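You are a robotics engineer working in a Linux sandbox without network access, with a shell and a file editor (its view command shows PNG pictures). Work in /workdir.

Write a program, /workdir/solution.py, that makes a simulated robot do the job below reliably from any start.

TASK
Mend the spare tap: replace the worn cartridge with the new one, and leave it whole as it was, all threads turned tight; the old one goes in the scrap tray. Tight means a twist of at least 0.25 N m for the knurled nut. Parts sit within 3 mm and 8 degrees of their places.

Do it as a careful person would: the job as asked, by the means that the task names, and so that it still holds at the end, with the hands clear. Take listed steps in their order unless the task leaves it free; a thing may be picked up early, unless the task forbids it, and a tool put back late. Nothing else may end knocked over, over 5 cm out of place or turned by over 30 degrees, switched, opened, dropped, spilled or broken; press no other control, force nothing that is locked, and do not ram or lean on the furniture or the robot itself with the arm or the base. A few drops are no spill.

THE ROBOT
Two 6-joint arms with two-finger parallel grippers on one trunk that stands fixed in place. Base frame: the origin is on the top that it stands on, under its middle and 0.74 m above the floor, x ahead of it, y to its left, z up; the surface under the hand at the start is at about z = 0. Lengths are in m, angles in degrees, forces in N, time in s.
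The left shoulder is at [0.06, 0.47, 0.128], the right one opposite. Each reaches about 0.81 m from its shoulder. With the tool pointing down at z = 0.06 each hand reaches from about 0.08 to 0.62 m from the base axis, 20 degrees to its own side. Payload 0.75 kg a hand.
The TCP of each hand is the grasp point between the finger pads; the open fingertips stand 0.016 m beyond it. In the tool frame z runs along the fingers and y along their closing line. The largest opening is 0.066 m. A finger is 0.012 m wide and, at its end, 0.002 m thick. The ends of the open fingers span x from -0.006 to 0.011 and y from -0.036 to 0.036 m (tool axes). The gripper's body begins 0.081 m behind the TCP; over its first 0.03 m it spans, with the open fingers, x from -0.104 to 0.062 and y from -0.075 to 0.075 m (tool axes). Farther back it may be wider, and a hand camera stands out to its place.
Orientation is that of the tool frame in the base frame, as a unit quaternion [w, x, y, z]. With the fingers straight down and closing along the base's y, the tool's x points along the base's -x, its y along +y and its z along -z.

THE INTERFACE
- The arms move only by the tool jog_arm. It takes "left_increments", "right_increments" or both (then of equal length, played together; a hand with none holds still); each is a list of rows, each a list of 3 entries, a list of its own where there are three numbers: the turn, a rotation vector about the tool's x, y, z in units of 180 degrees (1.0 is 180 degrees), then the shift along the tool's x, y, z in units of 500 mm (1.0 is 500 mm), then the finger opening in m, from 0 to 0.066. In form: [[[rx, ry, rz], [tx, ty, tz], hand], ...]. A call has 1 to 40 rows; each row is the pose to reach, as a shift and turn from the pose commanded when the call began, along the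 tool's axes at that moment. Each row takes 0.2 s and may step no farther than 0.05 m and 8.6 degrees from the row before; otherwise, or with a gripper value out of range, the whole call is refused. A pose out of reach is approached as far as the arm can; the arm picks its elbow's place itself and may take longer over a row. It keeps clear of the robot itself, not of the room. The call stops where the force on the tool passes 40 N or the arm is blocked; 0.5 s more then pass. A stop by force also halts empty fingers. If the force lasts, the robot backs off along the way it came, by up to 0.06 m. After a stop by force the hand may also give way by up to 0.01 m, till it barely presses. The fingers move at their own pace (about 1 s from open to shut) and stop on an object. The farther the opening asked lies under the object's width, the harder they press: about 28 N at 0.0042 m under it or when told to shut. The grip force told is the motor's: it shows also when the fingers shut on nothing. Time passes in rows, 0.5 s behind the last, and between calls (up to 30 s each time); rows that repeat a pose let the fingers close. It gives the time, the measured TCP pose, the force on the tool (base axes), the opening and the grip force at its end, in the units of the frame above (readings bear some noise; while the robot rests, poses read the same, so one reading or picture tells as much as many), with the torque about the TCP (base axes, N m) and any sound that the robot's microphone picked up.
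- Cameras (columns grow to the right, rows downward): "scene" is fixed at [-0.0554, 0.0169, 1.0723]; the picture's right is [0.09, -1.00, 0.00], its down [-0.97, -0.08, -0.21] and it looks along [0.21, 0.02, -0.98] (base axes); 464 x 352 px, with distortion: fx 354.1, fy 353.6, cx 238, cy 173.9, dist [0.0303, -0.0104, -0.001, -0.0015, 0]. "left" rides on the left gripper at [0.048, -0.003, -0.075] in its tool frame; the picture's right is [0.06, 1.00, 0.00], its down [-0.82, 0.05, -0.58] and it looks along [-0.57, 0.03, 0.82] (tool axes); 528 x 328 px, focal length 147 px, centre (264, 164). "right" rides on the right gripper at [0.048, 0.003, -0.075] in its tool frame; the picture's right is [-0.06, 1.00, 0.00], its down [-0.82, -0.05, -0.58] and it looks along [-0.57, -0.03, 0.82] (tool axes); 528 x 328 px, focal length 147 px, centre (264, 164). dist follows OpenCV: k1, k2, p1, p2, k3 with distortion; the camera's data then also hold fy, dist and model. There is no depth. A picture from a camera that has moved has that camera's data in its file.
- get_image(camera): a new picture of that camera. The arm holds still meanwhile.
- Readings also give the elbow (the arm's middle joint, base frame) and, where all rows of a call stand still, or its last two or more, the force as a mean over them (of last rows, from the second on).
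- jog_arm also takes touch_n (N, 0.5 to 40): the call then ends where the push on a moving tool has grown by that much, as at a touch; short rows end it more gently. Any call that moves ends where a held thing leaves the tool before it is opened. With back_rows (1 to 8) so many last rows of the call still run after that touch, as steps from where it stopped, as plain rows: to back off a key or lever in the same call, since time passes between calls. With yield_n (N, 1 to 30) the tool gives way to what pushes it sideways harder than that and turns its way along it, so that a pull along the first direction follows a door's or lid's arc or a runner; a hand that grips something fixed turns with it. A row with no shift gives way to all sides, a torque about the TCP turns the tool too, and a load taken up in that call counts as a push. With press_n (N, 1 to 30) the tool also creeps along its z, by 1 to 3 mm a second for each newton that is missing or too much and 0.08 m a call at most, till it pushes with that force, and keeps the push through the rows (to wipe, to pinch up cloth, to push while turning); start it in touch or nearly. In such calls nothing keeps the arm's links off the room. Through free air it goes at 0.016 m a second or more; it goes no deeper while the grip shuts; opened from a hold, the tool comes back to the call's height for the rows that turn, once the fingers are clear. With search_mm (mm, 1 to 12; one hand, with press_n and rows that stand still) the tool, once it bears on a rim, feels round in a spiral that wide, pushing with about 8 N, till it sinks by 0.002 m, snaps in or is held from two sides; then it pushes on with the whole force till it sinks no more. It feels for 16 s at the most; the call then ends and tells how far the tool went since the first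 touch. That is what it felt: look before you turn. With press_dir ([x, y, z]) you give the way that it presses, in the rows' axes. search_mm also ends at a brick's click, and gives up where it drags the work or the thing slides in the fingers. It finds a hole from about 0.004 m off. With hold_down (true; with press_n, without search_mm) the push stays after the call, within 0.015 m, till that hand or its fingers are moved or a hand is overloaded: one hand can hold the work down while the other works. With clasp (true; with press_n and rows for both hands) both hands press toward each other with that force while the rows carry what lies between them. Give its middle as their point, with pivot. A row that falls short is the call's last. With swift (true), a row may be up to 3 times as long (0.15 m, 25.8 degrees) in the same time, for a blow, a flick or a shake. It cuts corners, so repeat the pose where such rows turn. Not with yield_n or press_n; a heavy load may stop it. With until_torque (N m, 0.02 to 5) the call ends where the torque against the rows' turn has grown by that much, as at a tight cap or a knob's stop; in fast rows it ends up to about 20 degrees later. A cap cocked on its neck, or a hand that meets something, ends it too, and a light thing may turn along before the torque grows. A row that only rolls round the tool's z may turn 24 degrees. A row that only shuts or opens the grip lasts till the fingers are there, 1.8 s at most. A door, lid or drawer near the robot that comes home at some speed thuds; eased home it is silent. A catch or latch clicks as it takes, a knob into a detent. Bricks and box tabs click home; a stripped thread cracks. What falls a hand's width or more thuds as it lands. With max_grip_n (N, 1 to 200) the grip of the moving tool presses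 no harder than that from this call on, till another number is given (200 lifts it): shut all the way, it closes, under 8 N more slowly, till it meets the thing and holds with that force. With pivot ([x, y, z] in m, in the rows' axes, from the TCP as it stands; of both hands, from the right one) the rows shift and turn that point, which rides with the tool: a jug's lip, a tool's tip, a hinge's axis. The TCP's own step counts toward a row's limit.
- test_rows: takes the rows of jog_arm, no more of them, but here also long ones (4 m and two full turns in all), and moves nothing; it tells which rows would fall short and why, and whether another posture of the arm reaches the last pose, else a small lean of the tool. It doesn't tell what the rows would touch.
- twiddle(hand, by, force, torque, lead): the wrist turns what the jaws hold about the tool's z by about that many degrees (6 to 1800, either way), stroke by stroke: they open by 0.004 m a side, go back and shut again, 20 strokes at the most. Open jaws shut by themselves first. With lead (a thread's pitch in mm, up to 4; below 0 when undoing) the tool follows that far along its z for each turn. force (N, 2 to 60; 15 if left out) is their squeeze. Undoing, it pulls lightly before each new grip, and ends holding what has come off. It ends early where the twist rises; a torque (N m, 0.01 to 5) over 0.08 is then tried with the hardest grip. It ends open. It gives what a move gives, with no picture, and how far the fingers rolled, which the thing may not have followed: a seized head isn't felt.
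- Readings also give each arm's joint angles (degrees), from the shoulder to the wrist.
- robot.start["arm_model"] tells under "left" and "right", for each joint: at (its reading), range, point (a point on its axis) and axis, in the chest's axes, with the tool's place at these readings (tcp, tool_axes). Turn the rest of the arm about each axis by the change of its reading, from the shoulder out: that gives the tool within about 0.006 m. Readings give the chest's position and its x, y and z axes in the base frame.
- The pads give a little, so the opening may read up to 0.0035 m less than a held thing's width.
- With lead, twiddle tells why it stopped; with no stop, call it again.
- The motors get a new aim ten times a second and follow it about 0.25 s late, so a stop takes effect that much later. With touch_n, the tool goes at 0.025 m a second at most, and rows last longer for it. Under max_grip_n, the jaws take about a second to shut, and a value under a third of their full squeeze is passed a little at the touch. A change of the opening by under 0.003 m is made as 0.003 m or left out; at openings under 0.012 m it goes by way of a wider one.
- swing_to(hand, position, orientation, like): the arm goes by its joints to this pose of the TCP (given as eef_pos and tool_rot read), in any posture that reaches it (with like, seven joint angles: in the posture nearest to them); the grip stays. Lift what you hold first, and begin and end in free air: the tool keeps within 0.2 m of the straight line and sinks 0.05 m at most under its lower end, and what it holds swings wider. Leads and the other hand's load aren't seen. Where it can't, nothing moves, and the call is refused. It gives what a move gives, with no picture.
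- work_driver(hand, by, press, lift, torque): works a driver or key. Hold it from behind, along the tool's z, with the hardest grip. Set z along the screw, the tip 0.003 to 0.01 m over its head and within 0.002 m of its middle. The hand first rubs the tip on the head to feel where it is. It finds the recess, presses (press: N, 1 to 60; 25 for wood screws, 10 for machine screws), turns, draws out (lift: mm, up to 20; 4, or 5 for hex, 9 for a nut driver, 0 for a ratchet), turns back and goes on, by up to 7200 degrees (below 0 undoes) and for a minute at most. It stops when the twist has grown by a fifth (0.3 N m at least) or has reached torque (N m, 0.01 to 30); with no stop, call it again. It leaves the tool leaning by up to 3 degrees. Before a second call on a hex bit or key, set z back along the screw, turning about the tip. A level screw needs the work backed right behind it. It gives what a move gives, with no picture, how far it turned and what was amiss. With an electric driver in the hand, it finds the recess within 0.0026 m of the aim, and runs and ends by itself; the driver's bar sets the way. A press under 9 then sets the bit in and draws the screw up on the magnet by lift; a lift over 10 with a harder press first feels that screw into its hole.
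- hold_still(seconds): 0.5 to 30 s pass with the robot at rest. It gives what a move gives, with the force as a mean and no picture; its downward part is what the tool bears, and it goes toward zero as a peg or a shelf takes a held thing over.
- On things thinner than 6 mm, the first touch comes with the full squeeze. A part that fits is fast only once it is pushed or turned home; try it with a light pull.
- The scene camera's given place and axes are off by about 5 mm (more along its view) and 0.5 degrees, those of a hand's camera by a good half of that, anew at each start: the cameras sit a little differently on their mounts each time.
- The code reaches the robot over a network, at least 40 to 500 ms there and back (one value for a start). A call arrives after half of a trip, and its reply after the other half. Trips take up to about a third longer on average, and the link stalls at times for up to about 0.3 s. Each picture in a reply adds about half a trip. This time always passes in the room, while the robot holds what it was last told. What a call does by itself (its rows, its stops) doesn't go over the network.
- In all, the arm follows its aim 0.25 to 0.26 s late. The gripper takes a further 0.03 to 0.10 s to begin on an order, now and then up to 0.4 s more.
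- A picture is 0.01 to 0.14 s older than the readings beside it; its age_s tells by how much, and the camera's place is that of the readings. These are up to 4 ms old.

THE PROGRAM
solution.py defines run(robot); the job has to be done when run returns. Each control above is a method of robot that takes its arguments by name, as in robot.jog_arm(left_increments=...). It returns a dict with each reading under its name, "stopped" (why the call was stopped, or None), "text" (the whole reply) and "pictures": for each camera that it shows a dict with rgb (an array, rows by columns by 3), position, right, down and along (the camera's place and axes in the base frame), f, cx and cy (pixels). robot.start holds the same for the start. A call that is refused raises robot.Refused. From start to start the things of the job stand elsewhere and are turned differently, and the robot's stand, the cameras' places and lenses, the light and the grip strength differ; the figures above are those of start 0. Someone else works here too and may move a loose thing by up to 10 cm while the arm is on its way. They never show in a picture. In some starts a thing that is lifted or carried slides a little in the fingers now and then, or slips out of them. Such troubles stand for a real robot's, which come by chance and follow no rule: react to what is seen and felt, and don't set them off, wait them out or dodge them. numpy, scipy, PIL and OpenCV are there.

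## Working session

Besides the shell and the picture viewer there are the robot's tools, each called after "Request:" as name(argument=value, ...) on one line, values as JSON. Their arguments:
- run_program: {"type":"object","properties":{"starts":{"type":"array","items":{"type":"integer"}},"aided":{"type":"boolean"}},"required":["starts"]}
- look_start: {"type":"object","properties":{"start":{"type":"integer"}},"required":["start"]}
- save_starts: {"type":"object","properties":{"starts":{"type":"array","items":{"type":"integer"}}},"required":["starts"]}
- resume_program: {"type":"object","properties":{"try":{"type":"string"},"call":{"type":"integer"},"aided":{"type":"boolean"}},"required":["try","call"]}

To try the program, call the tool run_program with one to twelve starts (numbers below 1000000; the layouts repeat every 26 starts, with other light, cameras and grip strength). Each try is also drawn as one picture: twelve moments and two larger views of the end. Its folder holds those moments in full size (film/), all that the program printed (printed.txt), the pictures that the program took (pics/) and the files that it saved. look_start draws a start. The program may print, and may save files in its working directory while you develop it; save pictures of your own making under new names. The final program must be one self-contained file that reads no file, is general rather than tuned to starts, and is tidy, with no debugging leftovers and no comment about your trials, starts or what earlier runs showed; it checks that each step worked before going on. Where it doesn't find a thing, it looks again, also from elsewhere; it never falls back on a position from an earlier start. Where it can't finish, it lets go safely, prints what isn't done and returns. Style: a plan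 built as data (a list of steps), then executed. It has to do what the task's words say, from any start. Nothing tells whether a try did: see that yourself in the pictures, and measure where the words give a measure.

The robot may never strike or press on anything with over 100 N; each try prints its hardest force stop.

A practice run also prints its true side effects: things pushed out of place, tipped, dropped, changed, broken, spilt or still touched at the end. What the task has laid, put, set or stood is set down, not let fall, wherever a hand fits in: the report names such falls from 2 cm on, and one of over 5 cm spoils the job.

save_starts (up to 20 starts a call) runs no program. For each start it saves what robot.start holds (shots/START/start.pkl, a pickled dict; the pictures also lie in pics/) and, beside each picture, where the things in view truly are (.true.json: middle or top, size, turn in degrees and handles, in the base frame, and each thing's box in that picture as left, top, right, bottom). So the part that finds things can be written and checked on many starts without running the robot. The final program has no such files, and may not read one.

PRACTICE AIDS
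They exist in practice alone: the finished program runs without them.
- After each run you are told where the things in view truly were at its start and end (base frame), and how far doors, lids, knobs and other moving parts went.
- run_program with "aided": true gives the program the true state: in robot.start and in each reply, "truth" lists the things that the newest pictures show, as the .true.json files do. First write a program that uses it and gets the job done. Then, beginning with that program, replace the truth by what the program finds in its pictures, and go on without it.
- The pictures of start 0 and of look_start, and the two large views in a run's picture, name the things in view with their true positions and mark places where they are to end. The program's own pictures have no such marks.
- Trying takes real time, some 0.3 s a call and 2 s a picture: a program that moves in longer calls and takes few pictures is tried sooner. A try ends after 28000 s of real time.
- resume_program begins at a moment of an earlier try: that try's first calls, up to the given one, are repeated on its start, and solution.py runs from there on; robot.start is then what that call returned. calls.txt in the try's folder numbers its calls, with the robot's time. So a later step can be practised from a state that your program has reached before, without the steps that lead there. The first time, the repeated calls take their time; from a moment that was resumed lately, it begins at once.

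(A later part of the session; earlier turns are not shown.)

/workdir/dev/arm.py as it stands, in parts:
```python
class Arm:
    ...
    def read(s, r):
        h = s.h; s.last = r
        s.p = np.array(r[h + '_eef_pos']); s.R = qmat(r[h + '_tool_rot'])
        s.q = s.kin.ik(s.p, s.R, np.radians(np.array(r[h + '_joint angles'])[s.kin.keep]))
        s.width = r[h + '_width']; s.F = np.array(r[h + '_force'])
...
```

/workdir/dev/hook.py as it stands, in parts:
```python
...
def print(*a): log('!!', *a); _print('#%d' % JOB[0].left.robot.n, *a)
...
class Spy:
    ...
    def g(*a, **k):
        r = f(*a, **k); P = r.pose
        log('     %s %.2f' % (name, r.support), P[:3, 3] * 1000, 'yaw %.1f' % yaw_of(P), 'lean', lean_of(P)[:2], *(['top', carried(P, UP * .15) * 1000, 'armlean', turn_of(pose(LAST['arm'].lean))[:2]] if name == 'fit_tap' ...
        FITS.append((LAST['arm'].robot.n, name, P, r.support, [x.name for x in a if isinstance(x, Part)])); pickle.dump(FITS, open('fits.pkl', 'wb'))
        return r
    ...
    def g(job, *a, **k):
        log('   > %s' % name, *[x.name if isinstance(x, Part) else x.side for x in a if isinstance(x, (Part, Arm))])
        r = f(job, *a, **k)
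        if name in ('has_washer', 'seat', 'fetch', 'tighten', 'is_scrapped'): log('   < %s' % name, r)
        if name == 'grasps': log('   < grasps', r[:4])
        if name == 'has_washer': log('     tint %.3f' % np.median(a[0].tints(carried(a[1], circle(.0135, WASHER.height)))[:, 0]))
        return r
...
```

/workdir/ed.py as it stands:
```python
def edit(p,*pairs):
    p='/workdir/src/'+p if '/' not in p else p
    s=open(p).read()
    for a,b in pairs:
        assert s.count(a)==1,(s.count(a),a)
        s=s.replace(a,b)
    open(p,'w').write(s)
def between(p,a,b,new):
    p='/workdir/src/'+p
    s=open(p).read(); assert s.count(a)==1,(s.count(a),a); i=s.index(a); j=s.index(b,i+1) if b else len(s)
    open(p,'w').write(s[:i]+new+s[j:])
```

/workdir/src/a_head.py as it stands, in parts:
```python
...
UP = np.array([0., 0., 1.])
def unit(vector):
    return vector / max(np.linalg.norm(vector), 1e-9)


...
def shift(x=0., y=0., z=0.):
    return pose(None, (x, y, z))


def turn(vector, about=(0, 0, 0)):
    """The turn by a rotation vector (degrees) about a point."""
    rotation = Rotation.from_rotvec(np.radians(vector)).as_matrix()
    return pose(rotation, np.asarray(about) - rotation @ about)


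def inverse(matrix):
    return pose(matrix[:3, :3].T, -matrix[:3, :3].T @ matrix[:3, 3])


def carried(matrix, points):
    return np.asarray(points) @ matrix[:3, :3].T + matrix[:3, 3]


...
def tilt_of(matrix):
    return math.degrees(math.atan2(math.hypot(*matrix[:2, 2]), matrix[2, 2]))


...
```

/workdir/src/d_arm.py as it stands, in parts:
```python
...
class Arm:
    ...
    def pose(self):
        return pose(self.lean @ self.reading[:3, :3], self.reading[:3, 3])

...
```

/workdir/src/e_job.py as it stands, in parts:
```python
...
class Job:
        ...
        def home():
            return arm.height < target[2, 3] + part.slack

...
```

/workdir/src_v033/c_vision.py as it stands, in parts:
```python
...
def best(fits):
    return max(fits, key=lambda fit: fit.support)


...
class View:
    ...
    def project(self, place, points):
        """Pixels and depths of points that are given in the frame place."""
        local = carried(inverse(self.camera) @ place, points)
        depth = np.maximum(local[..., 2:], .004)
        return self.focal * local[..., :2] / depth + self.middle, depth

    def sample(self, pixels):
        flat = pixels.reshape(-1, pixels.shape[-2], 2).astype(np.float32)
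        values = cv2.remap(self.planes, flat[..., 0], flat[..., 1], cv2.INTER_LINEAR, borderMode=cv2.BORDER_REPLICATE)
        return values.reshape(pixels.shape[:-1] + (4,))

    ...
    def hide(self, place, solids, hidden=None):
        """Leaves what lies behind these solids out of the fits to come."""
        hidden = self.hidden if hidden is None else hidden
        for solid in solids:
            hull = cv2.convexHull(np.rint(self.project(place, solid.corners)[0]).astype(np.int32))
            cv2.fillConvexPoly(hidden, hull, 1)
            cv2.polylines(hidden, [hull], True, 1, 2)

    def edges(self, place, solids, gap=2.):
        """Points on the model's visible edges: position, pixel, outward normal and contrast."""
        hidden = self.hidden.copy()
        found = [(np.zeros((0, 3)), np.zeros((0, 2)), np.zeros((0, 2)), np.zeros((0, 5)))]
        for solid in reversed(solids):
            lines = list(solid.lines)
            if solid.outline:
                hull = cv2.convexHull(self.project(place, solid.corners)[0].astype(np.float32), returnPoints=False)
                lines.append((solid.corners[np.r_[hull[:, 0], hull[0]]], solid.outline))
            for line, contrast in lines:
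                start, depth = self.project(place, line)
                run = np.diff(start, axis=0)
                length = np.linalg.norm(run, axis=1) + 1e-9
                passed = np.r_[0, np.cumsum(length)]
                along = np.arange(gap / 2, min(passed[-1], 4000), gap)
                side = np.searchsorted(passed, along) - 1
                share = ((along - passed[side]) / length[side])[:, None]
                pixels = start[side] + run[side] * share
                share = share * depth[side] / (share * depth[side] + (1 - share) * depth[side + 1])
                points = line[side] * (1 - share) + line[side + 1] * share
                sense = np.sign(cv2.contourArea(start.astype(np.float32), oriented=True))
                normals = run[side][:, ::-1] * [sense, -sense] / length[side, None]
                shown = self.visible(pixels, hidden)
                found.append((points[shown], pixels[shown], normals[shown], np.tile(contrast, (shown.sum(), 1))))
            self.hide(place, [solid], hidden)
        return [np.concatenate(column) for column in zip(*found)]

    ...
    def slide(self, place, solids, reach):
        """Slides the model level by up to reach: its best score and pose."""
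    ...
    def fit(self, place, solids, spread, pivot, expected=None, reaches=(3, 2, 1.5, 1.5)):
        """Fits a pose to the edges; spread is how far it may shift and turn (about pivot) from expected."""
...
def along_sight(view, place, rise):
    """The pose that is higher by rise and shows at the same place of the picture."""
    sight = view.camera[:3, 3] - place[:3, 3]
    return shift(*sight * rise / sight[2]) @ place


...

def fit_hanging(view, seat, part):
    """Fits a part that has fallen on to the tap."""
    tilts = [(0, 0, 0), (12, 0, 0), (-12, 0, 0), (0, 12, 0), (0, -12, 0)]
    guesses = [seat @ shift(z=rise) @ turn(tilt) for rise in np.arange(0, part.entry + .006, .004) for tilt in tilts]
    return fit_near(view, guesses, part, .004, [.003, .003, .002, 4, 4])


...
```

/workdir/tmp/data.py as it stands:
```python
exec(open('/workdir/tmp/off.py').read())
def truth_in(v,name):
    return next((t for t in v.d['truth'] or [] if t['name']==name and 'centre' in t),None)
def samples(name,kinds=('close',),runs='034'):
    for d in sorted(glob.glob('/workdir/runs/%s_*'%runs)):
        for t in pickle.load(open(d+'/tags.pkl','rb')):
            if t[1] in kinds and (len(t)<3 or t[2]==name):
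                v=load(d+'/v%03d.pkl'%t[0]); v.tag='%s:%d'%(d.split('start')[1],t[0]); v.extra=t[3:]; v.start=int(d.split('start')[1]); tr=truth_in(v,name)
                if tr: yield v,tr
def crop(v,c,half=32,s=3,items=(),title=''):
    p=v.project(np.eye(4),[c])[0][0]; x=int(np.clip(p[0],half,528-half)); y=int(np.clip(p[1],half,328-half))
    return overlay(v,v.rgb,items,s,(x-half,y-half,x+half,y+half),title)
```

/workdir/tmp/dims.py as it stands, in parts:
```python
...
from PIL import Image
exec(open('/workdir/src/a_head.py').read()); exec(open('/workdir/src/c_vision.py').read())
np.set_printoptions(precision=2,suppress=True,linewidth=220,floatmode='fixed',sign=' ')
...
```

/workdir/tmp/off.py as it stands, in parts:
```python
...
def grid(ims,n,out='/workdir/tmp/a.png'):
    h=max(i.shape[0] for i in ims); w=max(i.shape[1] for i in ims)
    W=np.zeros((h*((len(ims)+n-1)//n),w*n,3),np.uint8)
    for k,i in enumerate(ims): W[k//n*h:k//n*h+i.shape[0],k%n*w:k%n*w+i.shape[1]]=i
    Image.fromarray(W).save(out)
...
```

View /workdir/tmp/a.png

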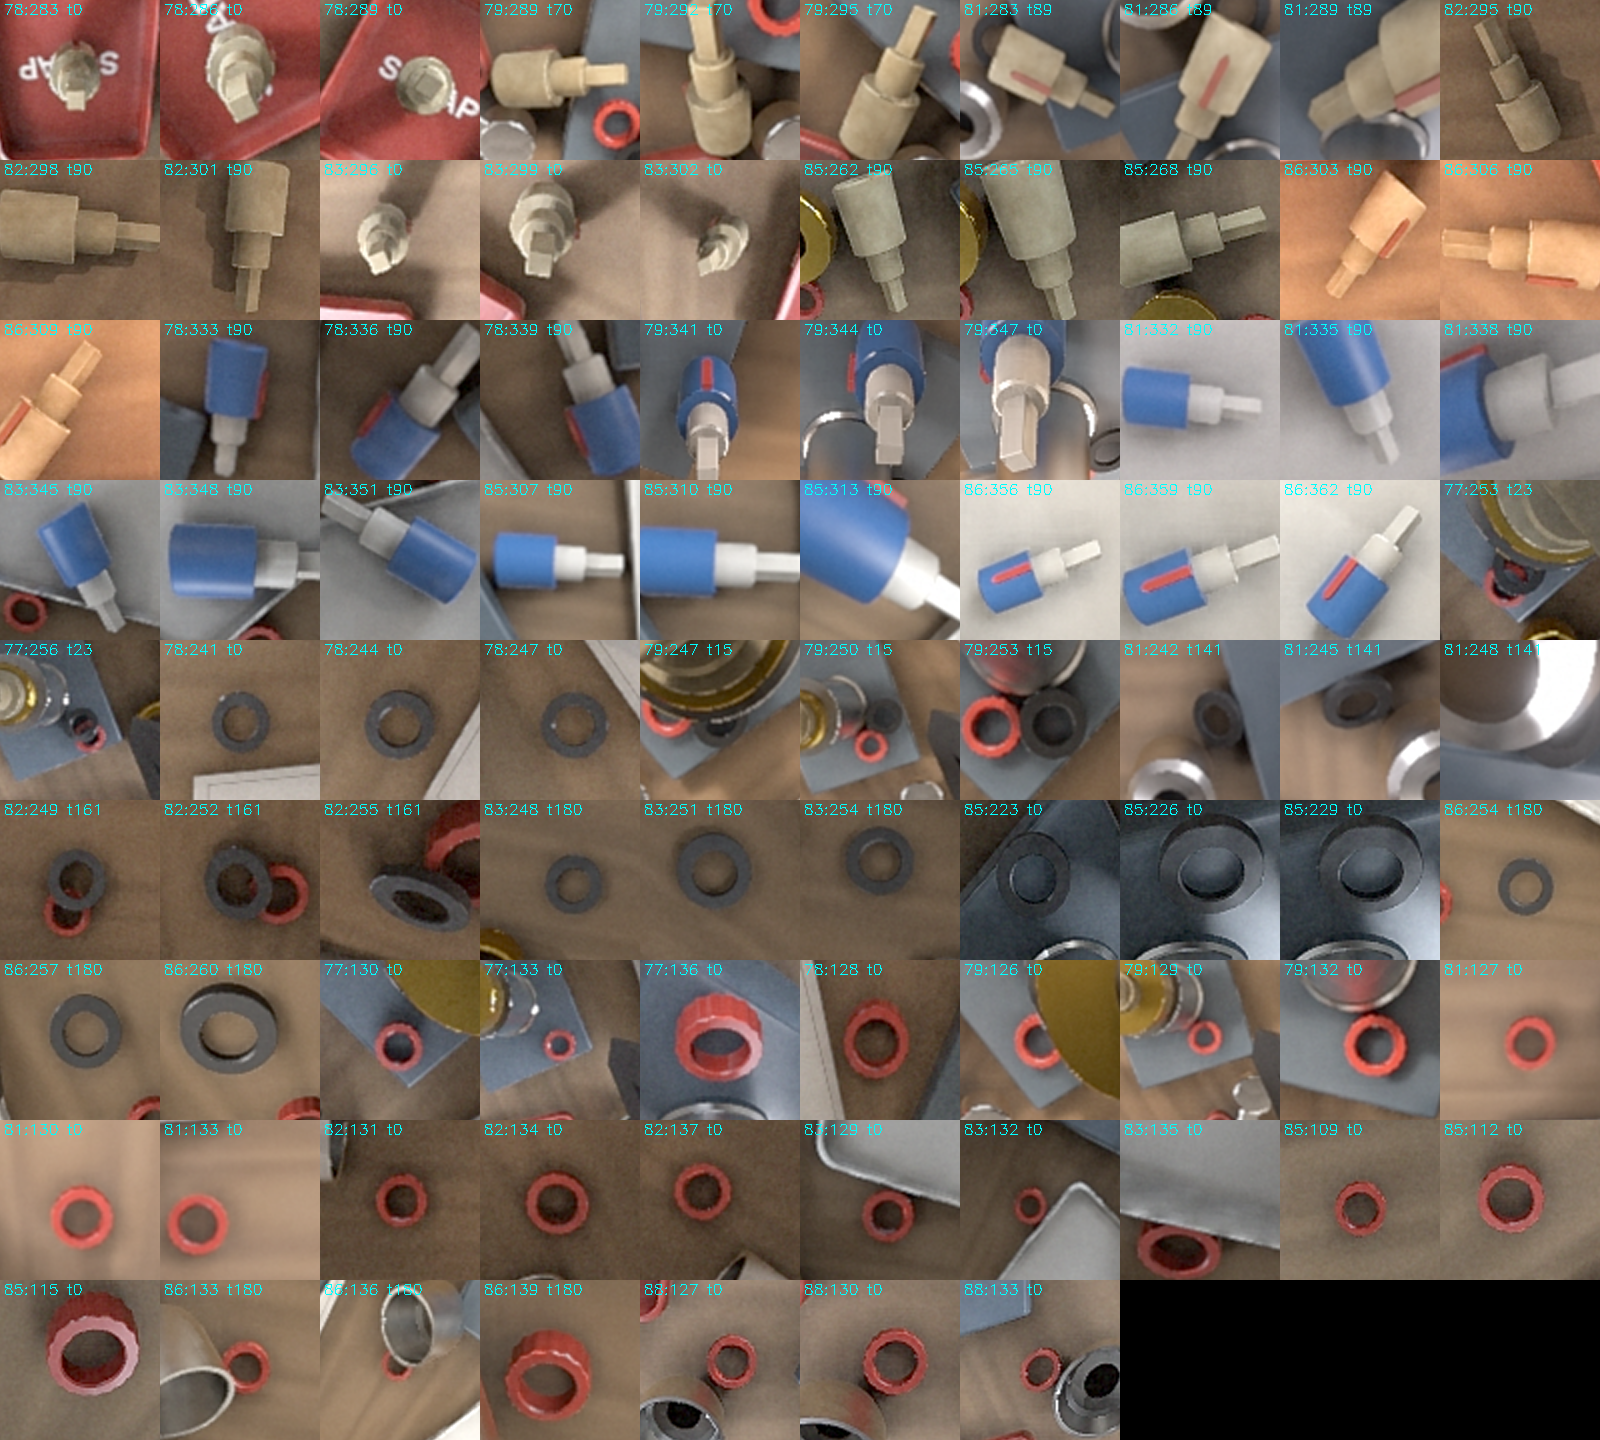

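```bash
cd /workdir; export OMP_NUM_THREADS=1 OPENBLAS_NUM_THREADS=1; cp -r src src_v034; cat > src/b_models.py <<'P'
# ---------------------------------------------------------------- models
# A thing's frame lies under its axis, at its foot; spout, lever and rib point along -x.
# A contrast weighs the picture's planes, inside less outside; its last entry tells if the sign counts.
# An edge without a line is its solid's outline. Its sight bounds the sine of the elevation it is seen from.

ANY, BLUE, GREY, PAPER = (3, 3, 3, 5, 0), (5, 0, 0, 0, 1), (3, 0, 0, -4, 1), (4, 0, 0, 2, 1)
RED, GOLD, HOLE, DARK = (0, 5, -3, 0, 1), (0, 0, 5, 0, 1), (-3, 0, 0, 4, 1), (0, 0, 0, -5, 1)
ABOVE, BELOW, BENEATH, BESIDE = (.15, 1), (-1, -.15), (-1, -.9), (-.6, .6)

Edge = namedtuple('Edge', 'contrast line sight', defaults=(None, (-1, 1)))
Solid = namedtuple('Solid', 'name corners edges', defaults=((),))
Part = namedtuple('Part', 'name solids rests seat height grip width entry slack keyed', defaults=(False,))


def circle(radius, height):
    angles = np.linspace(0, 2 * np.pi, 49)
    return np.column_stack([radius * np.cos(angles), radius * np.sin(angles), np.full(49, height)])


def rim(contrast, radius, height, sight=ABOVE):
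    return Edge(contrast, circle(radius, height), sight)


def cylinder(radius, foot, top):
    return np.vstack([circle(radius, foot), circle(radius, top)])


def box(xs, ys, zs):
    return np.array([[x, y, z] for x in xs for y in ys for z in zs], float)


def corners_of(solids):
    return np.vstack([solid.corners for solid in solids])


def placed(place, solids):
    return [Solid(name, carried(place, corners),
                  [edge if edge.line is None else edge._replace(line=carried(place, edge.line)) for edge in edges])
            for name, corners, edges in solids]


def only(solids, *names):
    """The solids of other names keep no edges: they merely hide what lies behind them."""
    return [solid if solid.name in names else Solid(solid.name, solid.corners) for solid in solids]


PAD = np.array([.0025, 0, .009])  # the point of the tool that is to lie on a gripped part's axis
TIPS = .017


def fingers(opening):
    """The two fingers, in the tool frame."""
    edge = np.array([[.015, .0177, -.02], [.0076, .0021, .016], [.0076, .0003, .016],
                     [-.002, .0003, .016], [-.0162, .004, -.025]]) + [0, opening / 2, 0]
    root = box((-.023, .02), (opening / 2 + .008, opening / 2 + .03), (-.045,))
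    return [Solid('finger', np.vstack([edge, root]) * [1, side, 1], [Edge(GREY, edge * [1, side, 1])])
            for side in (-1, 1)]


def blades(opening):
    """Points that outline the fingers, in the tool frame."""
    return np.vstack([box((-.004, .009), np.outer([-1, 1], [opening / 2, opening / 2 + flare]).flat, (z,))
                      for z, flare in ((.016, .002), (-.002, .01), (-.02, .018), (-.045, .03))])


HAND = np.vstack([box(np.linspace(-.104, .07, 8), np.linspace(-.075, .075, 7), (-.078, -.11)),
                  cylinder(.055, -.15, -.19)[::4]])  # points that outline the gripper's body and the wrist


def cartridge(foot=0., tint=ANY):
    """As much of a cartridge as stands above foot."""
    pieces = [(.034, 'cartridge', cylinder(.015, foot, .034), tint),
              (.034, 'rib', box((-.017, -.015), (-.002, .002), (max(foot, .012), .034)), RED),
              (.054, 'cartridge', cylinder(.0095, max(foot, .034), .054), ANY),
              (.074, 'cartridge', box((-.0047, .0047), (-.0047, .0047), (max(foot, .054), .074)), ANY)]
    return [Solid(name, corners, [Edge(contrast)]) for top, name, corners, contrast in pieces if top > foot]


STANDING, LYING, PROPPED, INVERTED = (turn((0, tilt, 0)) for tilt in (0, 90, 135, 180))
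SIDEWAYS = [turn((0, -8, 0)) @ turn((tilt, 0, 0)) for tilt in (90, -90)]
SOCKET = box((-.0047, .0047), (-.0047, .0047), [0])[[0, 1, 3, 2, 0]]

# rests: how it can lie on the table; seat: the height of its foot on the tap; grip: where the fingers take it,
# over its foot; entry: how far over its seat it meets the narrowest fit; slack: how far over it it counts as home.
WORN = Part('worn cartridge', cartridge(), [STANDING, LYING], .107, .074, .046, .018, .026, .007)
NEW = Part('new cartridge', cartridge(0, BLUE), [STANDING, LYING], .107, .074, .065, .009, .026, .007, True)
WASHER = Part('thrust washer', [Solid('washer', cylinder(.0165, 0, .004), [Edge(GREY), rim(HOLE, .0105, .004)])],
              [STANDING], .141, .004, .0035, .032, .02, .005)
NUT = Part('knurled nut',
           [Solid('nut', cylinder(.0227, 0, .025), [Edge(GOLD), rim(ANY, .0105, .025), rim(ANY, .0198, 0, BELOW),
                                                    rim(ANY, .0105, .023, BENEATH)])],
           [STANDING, LYING, INVERTED], .123, .025, .010, .046, .022, .003)
LOOSE_NUT = NUT._replace(seat=.1285, entry=.0165)
RING = Part('limiter ring', [Solid('ring', cylinder(.0144, 0, .008), [Edge(RED), rim(ANY, .0102, .008)])],
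            [STANDING, LYING], .148, .008, .008, .028, .013, .004)
DOME = Part('dome cover',
            [Solid('dome', np.vstack([cylinder(.026, 0, .042), circle(.0213, .047)]),
                   [Edge(ANY), rim(ANY, .026, .042), rim(ANY, .0213, .047), rim(ANY, .011, .047),
                    rim(ANY, .026, 0, BELOW), rim(ANY, .0238, 0, BELOW), rim(ANY, .011, .045, BENEATH)])],
            [STANDING, LYING, PROPPED, INVERTED], .115, .047, .021, .053, .033, .006)
HANDLE = Part('mixer handle',
              [Solid('handle', cylinder(.019, 0, .022),
                     [Edge(ANY, None, BESIDE), rim(ANY, .019, 0, BELOW), Edge(DARK, SOCKET, BELOW)]),
               Solid('handle', box((-.08, -.018), (-.008, .008), (.017, .0205)), [Edge(ANY)]),
               Solid('handle', cylinder(.019, .018, .024), [rim(ANY, .0187, .0222), rim(ANY, .0174, .024)])],
              [STANDING, INVERTED, *SIDEWAYS], .166, .024, .0095, .038, .0155, .003, True)
STACK = [WASHER, NUT, RING, DOME, HANDLE]
PARTS = {part.name: part for part in [WORN, NEW] + STACK}
DROOP = turn([0, -3, 0])
PITCH = .0015

BODY = [Solid('plate', box((-.06, .06), (-.075, .075), (0, .0195)), [Edge(BLUE)]),
        Solid('body', cylinder(.0312, .0195, .024), [Edge(ANY)]),
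        Solid('spout', box((-.119, -.02), (-.013, .013), (.06, .09))),
        Solid('body', cylinder(.026, .09, .115), [rim(ANY, .026, .115)])]
NECK = Solid('body', cylinder(.0195, .115, .133), [Edge(GOLD), rim(ANY, .0163, .133)])

# The leaflet's frame lies in the middle of its foot line.
CARD = np.array([[.09, -.21, .13], [0, -.21, .003], [0, .21, .003], [.09, .21, .13]])
LEAFLET = [Solid('leaflet', CARD, [Edge(PAPER, CARD)])]
LEAFLET_BULK = [Solid('leaflet', box((x, x + .02), (-.21, .21), (0, 1.43 * x + .02))) for x in np.arange(0, .19, .02)]


def laid(part, turned, spot):
    """The part turned so, with its middle over a spot and its lowest point as high as that spot."""
    x, y, _ = carried(turned, UP * part.height / 2)
    return shift(*spot - np.array([x, y, carried(turned, corners_of(part.solids))[:, 2].min()])) @ turned


def tap_model(mounted):
    """What shows of the tap with these parts on it, from the bottom up."""
    def seated(part, solids=None):
        return placed(shift(z=part.seat), solids or part.solids)

    if not mounted:
        return BODY + [NECK]
    if DOME in mounted:
        top = seated(HANDLE, placed(DROOP, HANDLE.solids)) if HANDLE in mounted else seated(NEW, cartridge(.054))
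        return BODY[:3] + seated(DOME) + top
    solids = BODY + (seated(mounted[2]) if mounted[2:] else
                     [NECK._replace(edges=NECK.edges[:1])] + seated(NEW, cartridge(.026)[:2]))
    top = mounted[-1]
    if top in (WASHER, RING):
        solids = solids + seated(top)
    return solids + seated(NEW, cartridge(top.seat + top.height - NEW.seat if mounted[1:] else .034))

P
python3 - <<'P'
from ed import *
between('c_vision.py','        for solid in reversed(solids):','                start, depth = self.project','''        eye = carried(inverse(place), self.camera[:3, 3])
        for solid in solids[::-1 if eye[2] > 0 else 1]:
            elevation = unit(eye - solid.corners.mean(0))[2]
            for contrast, line, (low, high) in solid.edges:
                if not low <= elevation <= high:
                    continue
                if line is None:
                    hull = cv2.convexHull(self.project(place, solid.corners)[0].astype(np.float32), returnPoints=False)
                    line = solid.corners[np.r_[hull[:, 0], hull[0]]]
''')
edit('c_vision.py',('''def fit_hanging(''','''def fit_resting(view, spots, part, reach):
    """Fits a part that has come to rest, any way up, within reach of one of these spots."""
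    solids = [solid for solid in part.solids if solid.name != 'rib']
    fits = []
    for rest in part.rests:
        symmetric = abs(rest[2, 2]) > .99 and part is not HANDLE
        yaws = range(0, 360, 360 if symmetric else 6 if part is HANDLE else 12)
        starts = [view.slide(laid(part, turn(UP * yaw) @ rest, spot), solids, reach) for spot in spots for yaw in yaws]
        for _, start in sorted(starts, key=lambda fit: -fit.support)[:4]:
            for rise in -.005, 0, .005:
                place = along_sight(view, start, rise)
                fits.append(view.fit(place, solids, [.003, .003, .002, 3, 3, .01 if symmetric else 6],
                                     carried(place, UP * part.height / 2), reaches=(3, 2, 1.5, 1.5)))
    return fits


def fit_hanging('''))
P
cat > tmp/r5.py <<'P'
exec(open('/workdir/tmp/data.py').read())
rs=np.random.RandomState(0); ims=[]
def hide_known(v,name):
    st=v.d['state']; tap=st['tap']; v.hide(tap,[s for s in tap_model([dict(PARTS,loose=LOOSE_NUT)[n] for n in st['mounted']]) if s.name!='plate']); return tap
for name in sys.argv[1:]:
  part=PARTS[[n for n in PARTS if name in n][0]]; out=[]
  for v,t in samples(part.name):
    c=np.array(t['centre']); tap=hide_known(v,name); t0=time.time()
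    onplate=(abs(carried(inverse(tap),c)[:2])<[.06,.075]).all()
    spot=np.r_[c[:2]+rs.uniform(-.008,.008,2),.0195 if onplate else .002]
    F=fit_resting(v,[spot],part,.04 if part is HANDLE else .02)
    f=best(F); tl=tilt_of(f.pose); other=[g.support for g in F if g.pose[:3,2]@f.pose[:3,2]<.7]
    m=carried(f.pose,[-.03*(part is HANDLE),0,part.height/2]); want=t['tilt'] if part not in(WASHER,RING) else min(t['tilt'],180-t['tilt'])
    ok=abs(tl-want)<20 and np.linalg.norm((m-c)[:2])<.016
    out.append('%s%s t%d/%d %.2f(%.2f) dz%d'%('' if ok else 'XX ',v.tag,t['tilt'],tl,f.support,max(other,default=0),(m-c)[2]*1000))
    ims.append(crop(v,c,48,2,[(f.pose,part.solids)],'%s %.2f t%d'%(v.tag,f.support,tl)))
  print(name,'%.1fs'%(time.time()-t0),' | '.join(out))
grid(ims,8)
P
python3 tmp/r5.py dome nut
```

```text
dome 1.6s 77:92 t180/178 0.85(0.63) dz0 | 77:95 t180/178 0.72(0.56) dz1 | 77:98 t180/178 0.84(0.62) dz-3 | 78:90 t0/4 0.90(0.60) dz-3 | 78:93 t0/1 0.77(0.60) dz3 | 78:96 t0/3 0.87(0.57) dz0 | 79:89 t90/92 0.78(0.71) dz2 | 79:92 t90/85 0.69(0.58) dz4 | 79:95 t90/86 0.77(0.74) dz0 | 81:88 t0/1 0.75(0.54) dz-1 | 81:91 t0/1 0.78(0.53) dz-1 | XX 81:95 t0/1 0.87(0.55) dz3 | 82:93 t90/89 0.80(0.76) dz1 | 82:96 t90/90 0.77(0.69) dz2 | 82:99 t90/90 0.61(0.57) dz-2 | 83:90 t90/87 0.78(0.78) dz-3 | 83:93 t90/88 0.64(0.60) dz2 | 83:96 t90/90 0.60(0.58) dz0 | XX 84:93 t10/90 0.49(0.45) dz-20 | XX 84:96 t10/129 0.43(0.42) dz-11 | XX 84:99 t10/137 0.39(0.31) dz-10 | 85:72 t134/132 0.78(0.72) dz6 | 85:75 t134/137 0.78(0.63) dz4 | 85:78 t145/135 0.43(0.30) dz2 | 86:94 t136/134 0.65(0.53) dz-4 | 86:97 t136/134 0.67(0.55) dz2 | 86:101 t136/139 0.65(0.53) dz0 | 88:88 t180/178 0.88(0.67) dz-1 | 88:91 t180/178 0.80(0.63) dz0 | 88:94 t180/177 0.86(0.64) dz-1
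nut 2.1s 77:213 t180/178 0.64(0.64) dz6 | 77:216 t180/179 0.68(0.58) dz-4 | 77:219 t180/178 0.75(0.63) dz-4 | 78:203 t90/91 0.67(0.63) dz-4 | 78:206 t90/86 0.55(0.53) dz-3 | 78:209 t90/89 0.78(0.75) dz-2 | 79:208 t0/6 0.73(0.45) dz0 | 79:211 t0/3 0.79(0.46) dz0 | 79:214 t0/1 0.73(0.64) dz5 | 81:206 t180/175 0.70(0.59) dz-2 | 81:209 t180/177 0.74(0.69) dz-1 | 81:212 t180/176 0.51(0.47) dz-2 | 82:211 t163/176 0.66(0.57) dz-4 | XX 82:214 t163/2 0.62(0.56) dz-7 | 82:217 t163/178 0.54(0.53) dz-8 | 83:209 t180/175 0.70(0.61) dz7 | 83:212 t180/176 0.67(0.64) dz4 | 83:215 t180/178 0.67(0.63) dz4 | 84:203 t180/174 0.69(0.63) dz-2 | 84:206 t180/175 0.69(0.63) dz3 | 84:209 t180/177 0.60(0.58) dz-1 | 85:187 t0/1 0.76(0.47) dz2 | 85:190 t0/1 0.80(0.54) dz4 | 85:193 t0/1 0.68(0.60) dz0 | 86:216 t0/1 0.78(0.49) dz-7 | 86:219 t0/2 0.82(0.60) dz-5 | 86:222 t0/0 0.81(0.54) dz-6
```

```bash
cd /workdir; export OMP_NUM_THREADS=1 OPENBLAS_NUM_THREADS=1; cat > tmp/r6.py <<'P'
exec(open('/workdir/tmp/data.py').read())
for v,t in samples(NUT.name):
    c=np.array(t['centre']); spot=np.r_[c[:2],.0195 if c[2]>.03 else .002]; o=''
    for k in 1,3:
        S=NUT.solids[0]; part=NUT._replace(solids=[S._replace(edges=[S.edges[0]]+[S.edges[1]]*k+[S.edges[2]]+[S.edges[3]]*k)])
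        F=fit_resting(v,[spot],part,.015); B=[best(f for f in F if abs(tilt_of(f.pose)-a)<30) for a in (0,90,180)]; o+=' | '+' '.join('%.2f'%f.support for f in B)
    P=B[0].pose; px=v.project(P,np.vstack([circle(r,.025) for r in (.014,.016,.018,.02)]))[0]; L=v.sample(px)[:,3].reshape(4,-1)
    print(v.tag,t['tilt'],'elev %.2f'%unit(v.camera[:3,3]-c)[2],o,'flat %.3f radial %.3f'%(L.std()/L.mean(),np.median(np.ptp(L,axis=0))/L.mean()))
P
python3 tmp/r6.py; python3 tmp/r5.py handle worn new washer ring
```

```text
77:213 180 elev 0.97  | 0.66 0.61 0.68 | 0.55 0.61 0.68 flat 0.228 radial 0.302
77:216 180 elev 0.82  | 0.57 0.46 0.70 | 0.53 0.49 0.70 flat 0.335 radial 0.292
77:219 180 elev 0.80  | 0.66 0.43 0.75 | 0.58 0.57 0.75 flat 0.327 radial 0.265
78:203 90 elev 0.97  | 0.48 0.65 0.50 | 0.51 0.70 0.50 flat 0.276 radial 0.085
78:206 90 elev 0.94  | 0.41 0.54 0.42 | 0.50 0.60 0.43 flat 0.362 radial 0.117
78:209 90 elev 1.00  | 0.49 0.78 0.40 | 0.46 0.78 0.44 flat 0.224 radial 0.123
79:208 0 elev 0.96  | 0.77 0.44 0.48 | 0.72 0.61 0.46 flat 0.017 radial 0.013
79:211 0 elev 0.95  | 0.78 0.44 0.47 | 0.74 0.52 0.54 flat 0.064 radial 0.029
79:214 0 elev 1.00  | 0.75 0.39 0.64 | 0.67 0.39 0.73 flat 0.055 radial 0.023
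81:206 180 elev 0.97  | 0.63 0.54 0.70 | 0.52 0.56 0.67 flat 0.251 radial 0.275
81:209 180 elev 0.95  | 0.68 0.48 0.74 | 0.54 0.60 0.75 flat 0.323 radial 0.444
81:212 180 elev 0.69  | 0.41 0.35 0.62 | 0.26 0.43 0.62 flat 0.328 radial 0.051
82:211 163 elev 0.96  | 0.54 0.57 0.65 | 0.46 0.64 0.54 flat 0.171 radial 0.244
82:214 163 elev 0.94  | 0.62 0.54 0.55 | 0.51 0.61 0.56 flat 0.203 radial 0.200
82:217 163 elev 1.00  | 0.56 0.48 0.53 | 0.59 0.48 0.49 flat 0.167 radial 0.129
83:209 180 elev 0.97  | 0.59 0.57 0.70 | 0.51 0.57 0.69 flat 0.182 radial 0.195
83:212 180 elev 0.95  | 0.62 0.56 0.67 | 0.46 0.60 0.66 flat 0.208 radial 0.296
83:215 180 elev 1.00  | 0.63 0.45 0.65 | 0.53 0.45 0.63 flat 0.162 radial 0.273
84:203 180 elev 0.97  | 0.65 0.54 0.67 | 0.56 0.63 0.61 flat 0.207 radial 0.294
84:206 180 elev 0.96  | 0.70 0.44 0.67 | 0.57 0.44 0.68 flat 0.285 radial 0.604
84:209 180 elev 0.71  | 0.56 0.48 0.62 | 0.44 0.43 0.62 flat 0.296 radial 0.437
85:187 0 elev 0.96  | 0.77 0.47 0.44 | 0.69 0.55 0.58 flat 0.046 radial 0.031
85:190 0 elev 0.94  | 0.81 0.53 0.55 | 0.74 0.53 0.40 flat 0.045 radial 0.031
85:193 0 elev 1.00  | 0.72 0.40 0.61 | 0.57 0.40 0.71 flat 0.056 radial 0.027
86:216 0 elev 0.97  | 0.81 0.49 0.48 | 0.69 0.39 0.56 flat 0.041 radial 0.017
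86:219 0 elev 0.83  | 0.85 0.47 0.51 | 0.82 0.54 0.51 flat 0.027 radial 0.022
86:222 0 elev 0.65  | 0.78 0.44 0.48 | 0.75 0.44 0.48 flat 0.086 radial 0.023
Still running in the background as job /tmp/bash_jobs.1000/eb4c1e22ac02 (pid 7425).
```

```bash
tail -5 /tmp/bash_jobs.1000/eb4c1e22ac02/stdout; cat /tmp/bash_jobs.1000/eb4c1e22ac02/stderr
```

```text
handle 8.1s XX 77:48 t0/89 0.79(0.76) dz0 | 77:51 t0/0 0.83(0.70) dz0 | XX 77:54 t0/91 0.79(0.74) dz0 | 78:46 t180/177 0.88(0.70) dz-2 | 78:49 t180/175 0.91(0.76) dz-3 | 78:52 t180/176 0.86(0.65) dz0 | 79:47 t10/1 0.79(0.76) dz-3 | 79:50 t10/3 0.82(0.67) dz-4 | 79:53 t10/8 0.64(0.49) dz-6 | XX 80:48 t90/92 0.62(0.62) dz-4 | 80:51 t90/91 0.87(0.60) dz-11 | XX 80:54 t90/1 0.54(0.47) dz-7 | 81:46 t90/94 0.66(0.54) dz1 | 81:49 t90/85 0.70(0.46) dz2 | 81:52 t90/90 0.65(0.60) dz-3 | 82:54 t180/178 0.86(0.74) dz3 | 82:57 t180/178 0.80(0.65) dz5 | 83:48 t180/176 0.86(0.58) dz0 | 83:51 t180/175 0.85(0.53) dz1 | 83:54 t180/173 0.75(0.51) dz3 | 84:51 t90/86 0.84(0.71) dz-3 | 84:54 t90/90 0.64(0.46) dz-4 | 84:57 t90/90 0.80(0.54) dz-3 | XX 86:52 t0/177 0.87(0.87) dz-3 | 86:55 t0/3 0.89(0.72) dz0 | 86:58 t0/1 0.79(0.74) dz0 | 87:47 t0/1 0.82(0.75) dz-1 | 87:50 t0/3 0.82(0.77) dz0 | 87:53 t0/3 0.66(0.58) dz-2 | 88:47 t0/1 0.88(0.83) dz2 | 88:50 t0/2 0.87(0.81) dz0 | 88:53 t0/1 0.85(0.72) dz2
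worn 0.6s 78:283 t0/0 0.67(0.50) dz3 | 78:286 t0/0 0.76(0.44) dz2 | 78:289 t0/1 0.72(0.39) dz-5 | 79:289 t70/89 0.64(0.53) dz-2 | 79:292 t70/87 0.61(0.42) dz-10 | XX 79:295 t70/91 0.61(0.38) dz-3 | 81:283 t89/91 0.80(0.49) dz4 | 81:286 t89/90 0.75(0.45) dz1 | 81:289 t89/92 0.63(0.46) dz-6 | 82:295 t90/88 0.85(0.37) dz-1 | 82:298 t90/89 0.93(0.38) dz-2 | 82:301 t90/90 0.80(0.42) dz-2 | 83:296 t0/1 0.71(0.46) dz1 | 83:299 t0/1 0.70(0.39) dz2 | 83:302 t0/0 0.79(0.42) dz7 | 85:262 t90/90 0.88(0.51) dz5 | 85:265 t90/90 0.82(0.45) dz6 | 85:268 t90/88 0.81(0.40) dz2 | 86:303 t90/91 0.79(0.40) dz-3 | 86:306 t90/90 0.54(0.36) dz-3 | XX 86:309 t90/90 0.80(0.36) dz3
new 0.6s 78:333 t90/87 0.70(0.32) dz5 | 78:336 t90/85 0.60(0.23) dz5 | XX 78:339 t90/88 0.57(0.33) dz8 | 79:341 t0/1 0.88(0.37) dz1 | 79:344 t0/1 0.78(0.50) dz-7 | 79:347 t0/0 0.61(0.45) dz-7 | 81:332 t90/89 0.84(0.27) dz-3 | 81:335 t90/89 0.78(0.29) dz-4 | 81:338 t90/90 0.51(0.18) dz0 | 83:345 t90/87 0.81(0.32) dz0 | 83:348 t90/88 0.85(0.45) dz1 | 83:351 t90/88 0.75(0.27) dz3 | 85:307 t90/93 0.84(0.33) dz3 | 85:310 t90/86 0.83(0.28) dz-1 | 85:313 t90/88 0.69(0.27) dz-3 | 86:356 t90/89 0.75(0.28) dz-10 | 86:359 t90/89 0.77(0.25) dz-9 | 86:362 t90/87 0.71(0.24) dz-6
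washer 0.1s XX 77:253 t23/0 0.61(0.00) dz-1 | XX 77:256 t23/0 0.48(0.00) dz-6 | 78:241 t0/0 0.88(0.00) dz-2 | 78:244 t0/0 0.74(0.00) dz-1 | 78:247 t0/0 0.92(0.00) dz-1 | 79:247 t15/0 0.61(0.00) dz0 | XX 79:250 t15/0 0.33(0.00) dz-4 | 79:253 t15/0 0.20(0.00) dz0 | XX 81:242 t141/0 0.29(0.00) dz-13 | XX 81:245 t141/0 0.25(0.00) dz-7 | XX 81:248 t141/5 0.32(0.00) dz-4 | 82:249 t161/0 0.52(0.00) dz2 | 82:252 t161/0 0.47(0.00) dz-8 | XX 82:255 t161/2 0.30(0.00) dz-7 | 83:248 t180/1 0.72(0.00) dz1 | 83:251 t180/3 0.67(0.00) dz4 | 83:254 t180/0 0.80(0.00) dz2 | 85:223 t0/0 0.26(0.00) dz0 | XX 85:226 t0/0 0.27(0.00) dz-5 | 85:229 t0/0 0.25(0.00) dz0 | 86:254 t180/1 0.99(0.00) dz-3 | 86:257 t180/1 0.82(0.00) dz0 | 86:260 t180/1 0.74(0.00) dz-2
ring 0.1s 77:130 t0/1 0.69(0.42) dz0 | XX 77:133 t0/90 0.66(0.65) dz14 | 77:136 t0/1 0.79(0.79) dz3 | 78:128 t0/1 0.88(0.61) dz5 | 79:126 t0/0 0.60(0.58) dz4 | XX 79:129 t0/90 0.61(0.60) dz4 | XX 79:132 t0/91 0.48(0.48) dz4 | 81:127 t0/1 0.66(0.37) dz-2 | 81:130 t0/1 0.79(0.37) dz-1 | XX 81:133 t0/1 0.69(0.28) dz6 | 82:131 t0/1 0.85(0.49) dz6 | 82:134 t0/0 0.76(0.57) dz5 | 82:137 t0/0 0.71(0.44) dz1 | 83:129 t0/0 0.76(0.47) dz2 | 83:132 t0/0 0.67(0.60) dz7 | 83:135 t0/3 0.53(0.40) dz7 | 85:109 t0/0 0.84(0.44) dz6 | 85:112 t0/1 0.94(0.53) dz3 | 85:115 t0/1 0.86(0.44) dz-3 | 86:133 t180/0 0.77(0.49) dz-3 | 86:136 t180/0 0.61(0.61) dz-2 | 86:139 t180/1 0.81(0.68) dz0 | 88:127 t0/1 0.89(0.46) dz-2 | 88:130 t0/1 0.85(0.47) dz0 | 88:133 t0/0 0.86(0.62) dz-3
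```

```bash
cd /workdir; export OMP_NUM_THREADS=1 OPENBLAS_NUM_THREADS=1; cat > tmp/r7.py <<'P'
exec(open('/workdir/tmp/data.py').read())
out=[];ims=[]
for v,t in samples(HANDLE.name):
    if v.tag not in '77:48 77:54 80:48 86:52 88:47 84:51 79:47 82:54'.split(): continue
    c=np.array(t['centre']); F=fit_resting(v,[np.r_[c[:2],.002]],HANDLE,.036)
    for a in 0,90,180:
        f=best(f for f in F if abs(tilt_of(f.pose)-a)<30)
        ims.append(crop(v,c,50,2.0 and 2,[(f.pose,HANDLE.solids)],'%s %.2f t%d n%d'%(v.tag,f.support,a,len(v.edges(f.pose,HANDLE.solids)[0]))))
grid([cv2.resize(i,None,fx=1.3,fy=1.3) for i in ims],6)
P
python3 tmp/r7.py
```

```text
(no output)
```

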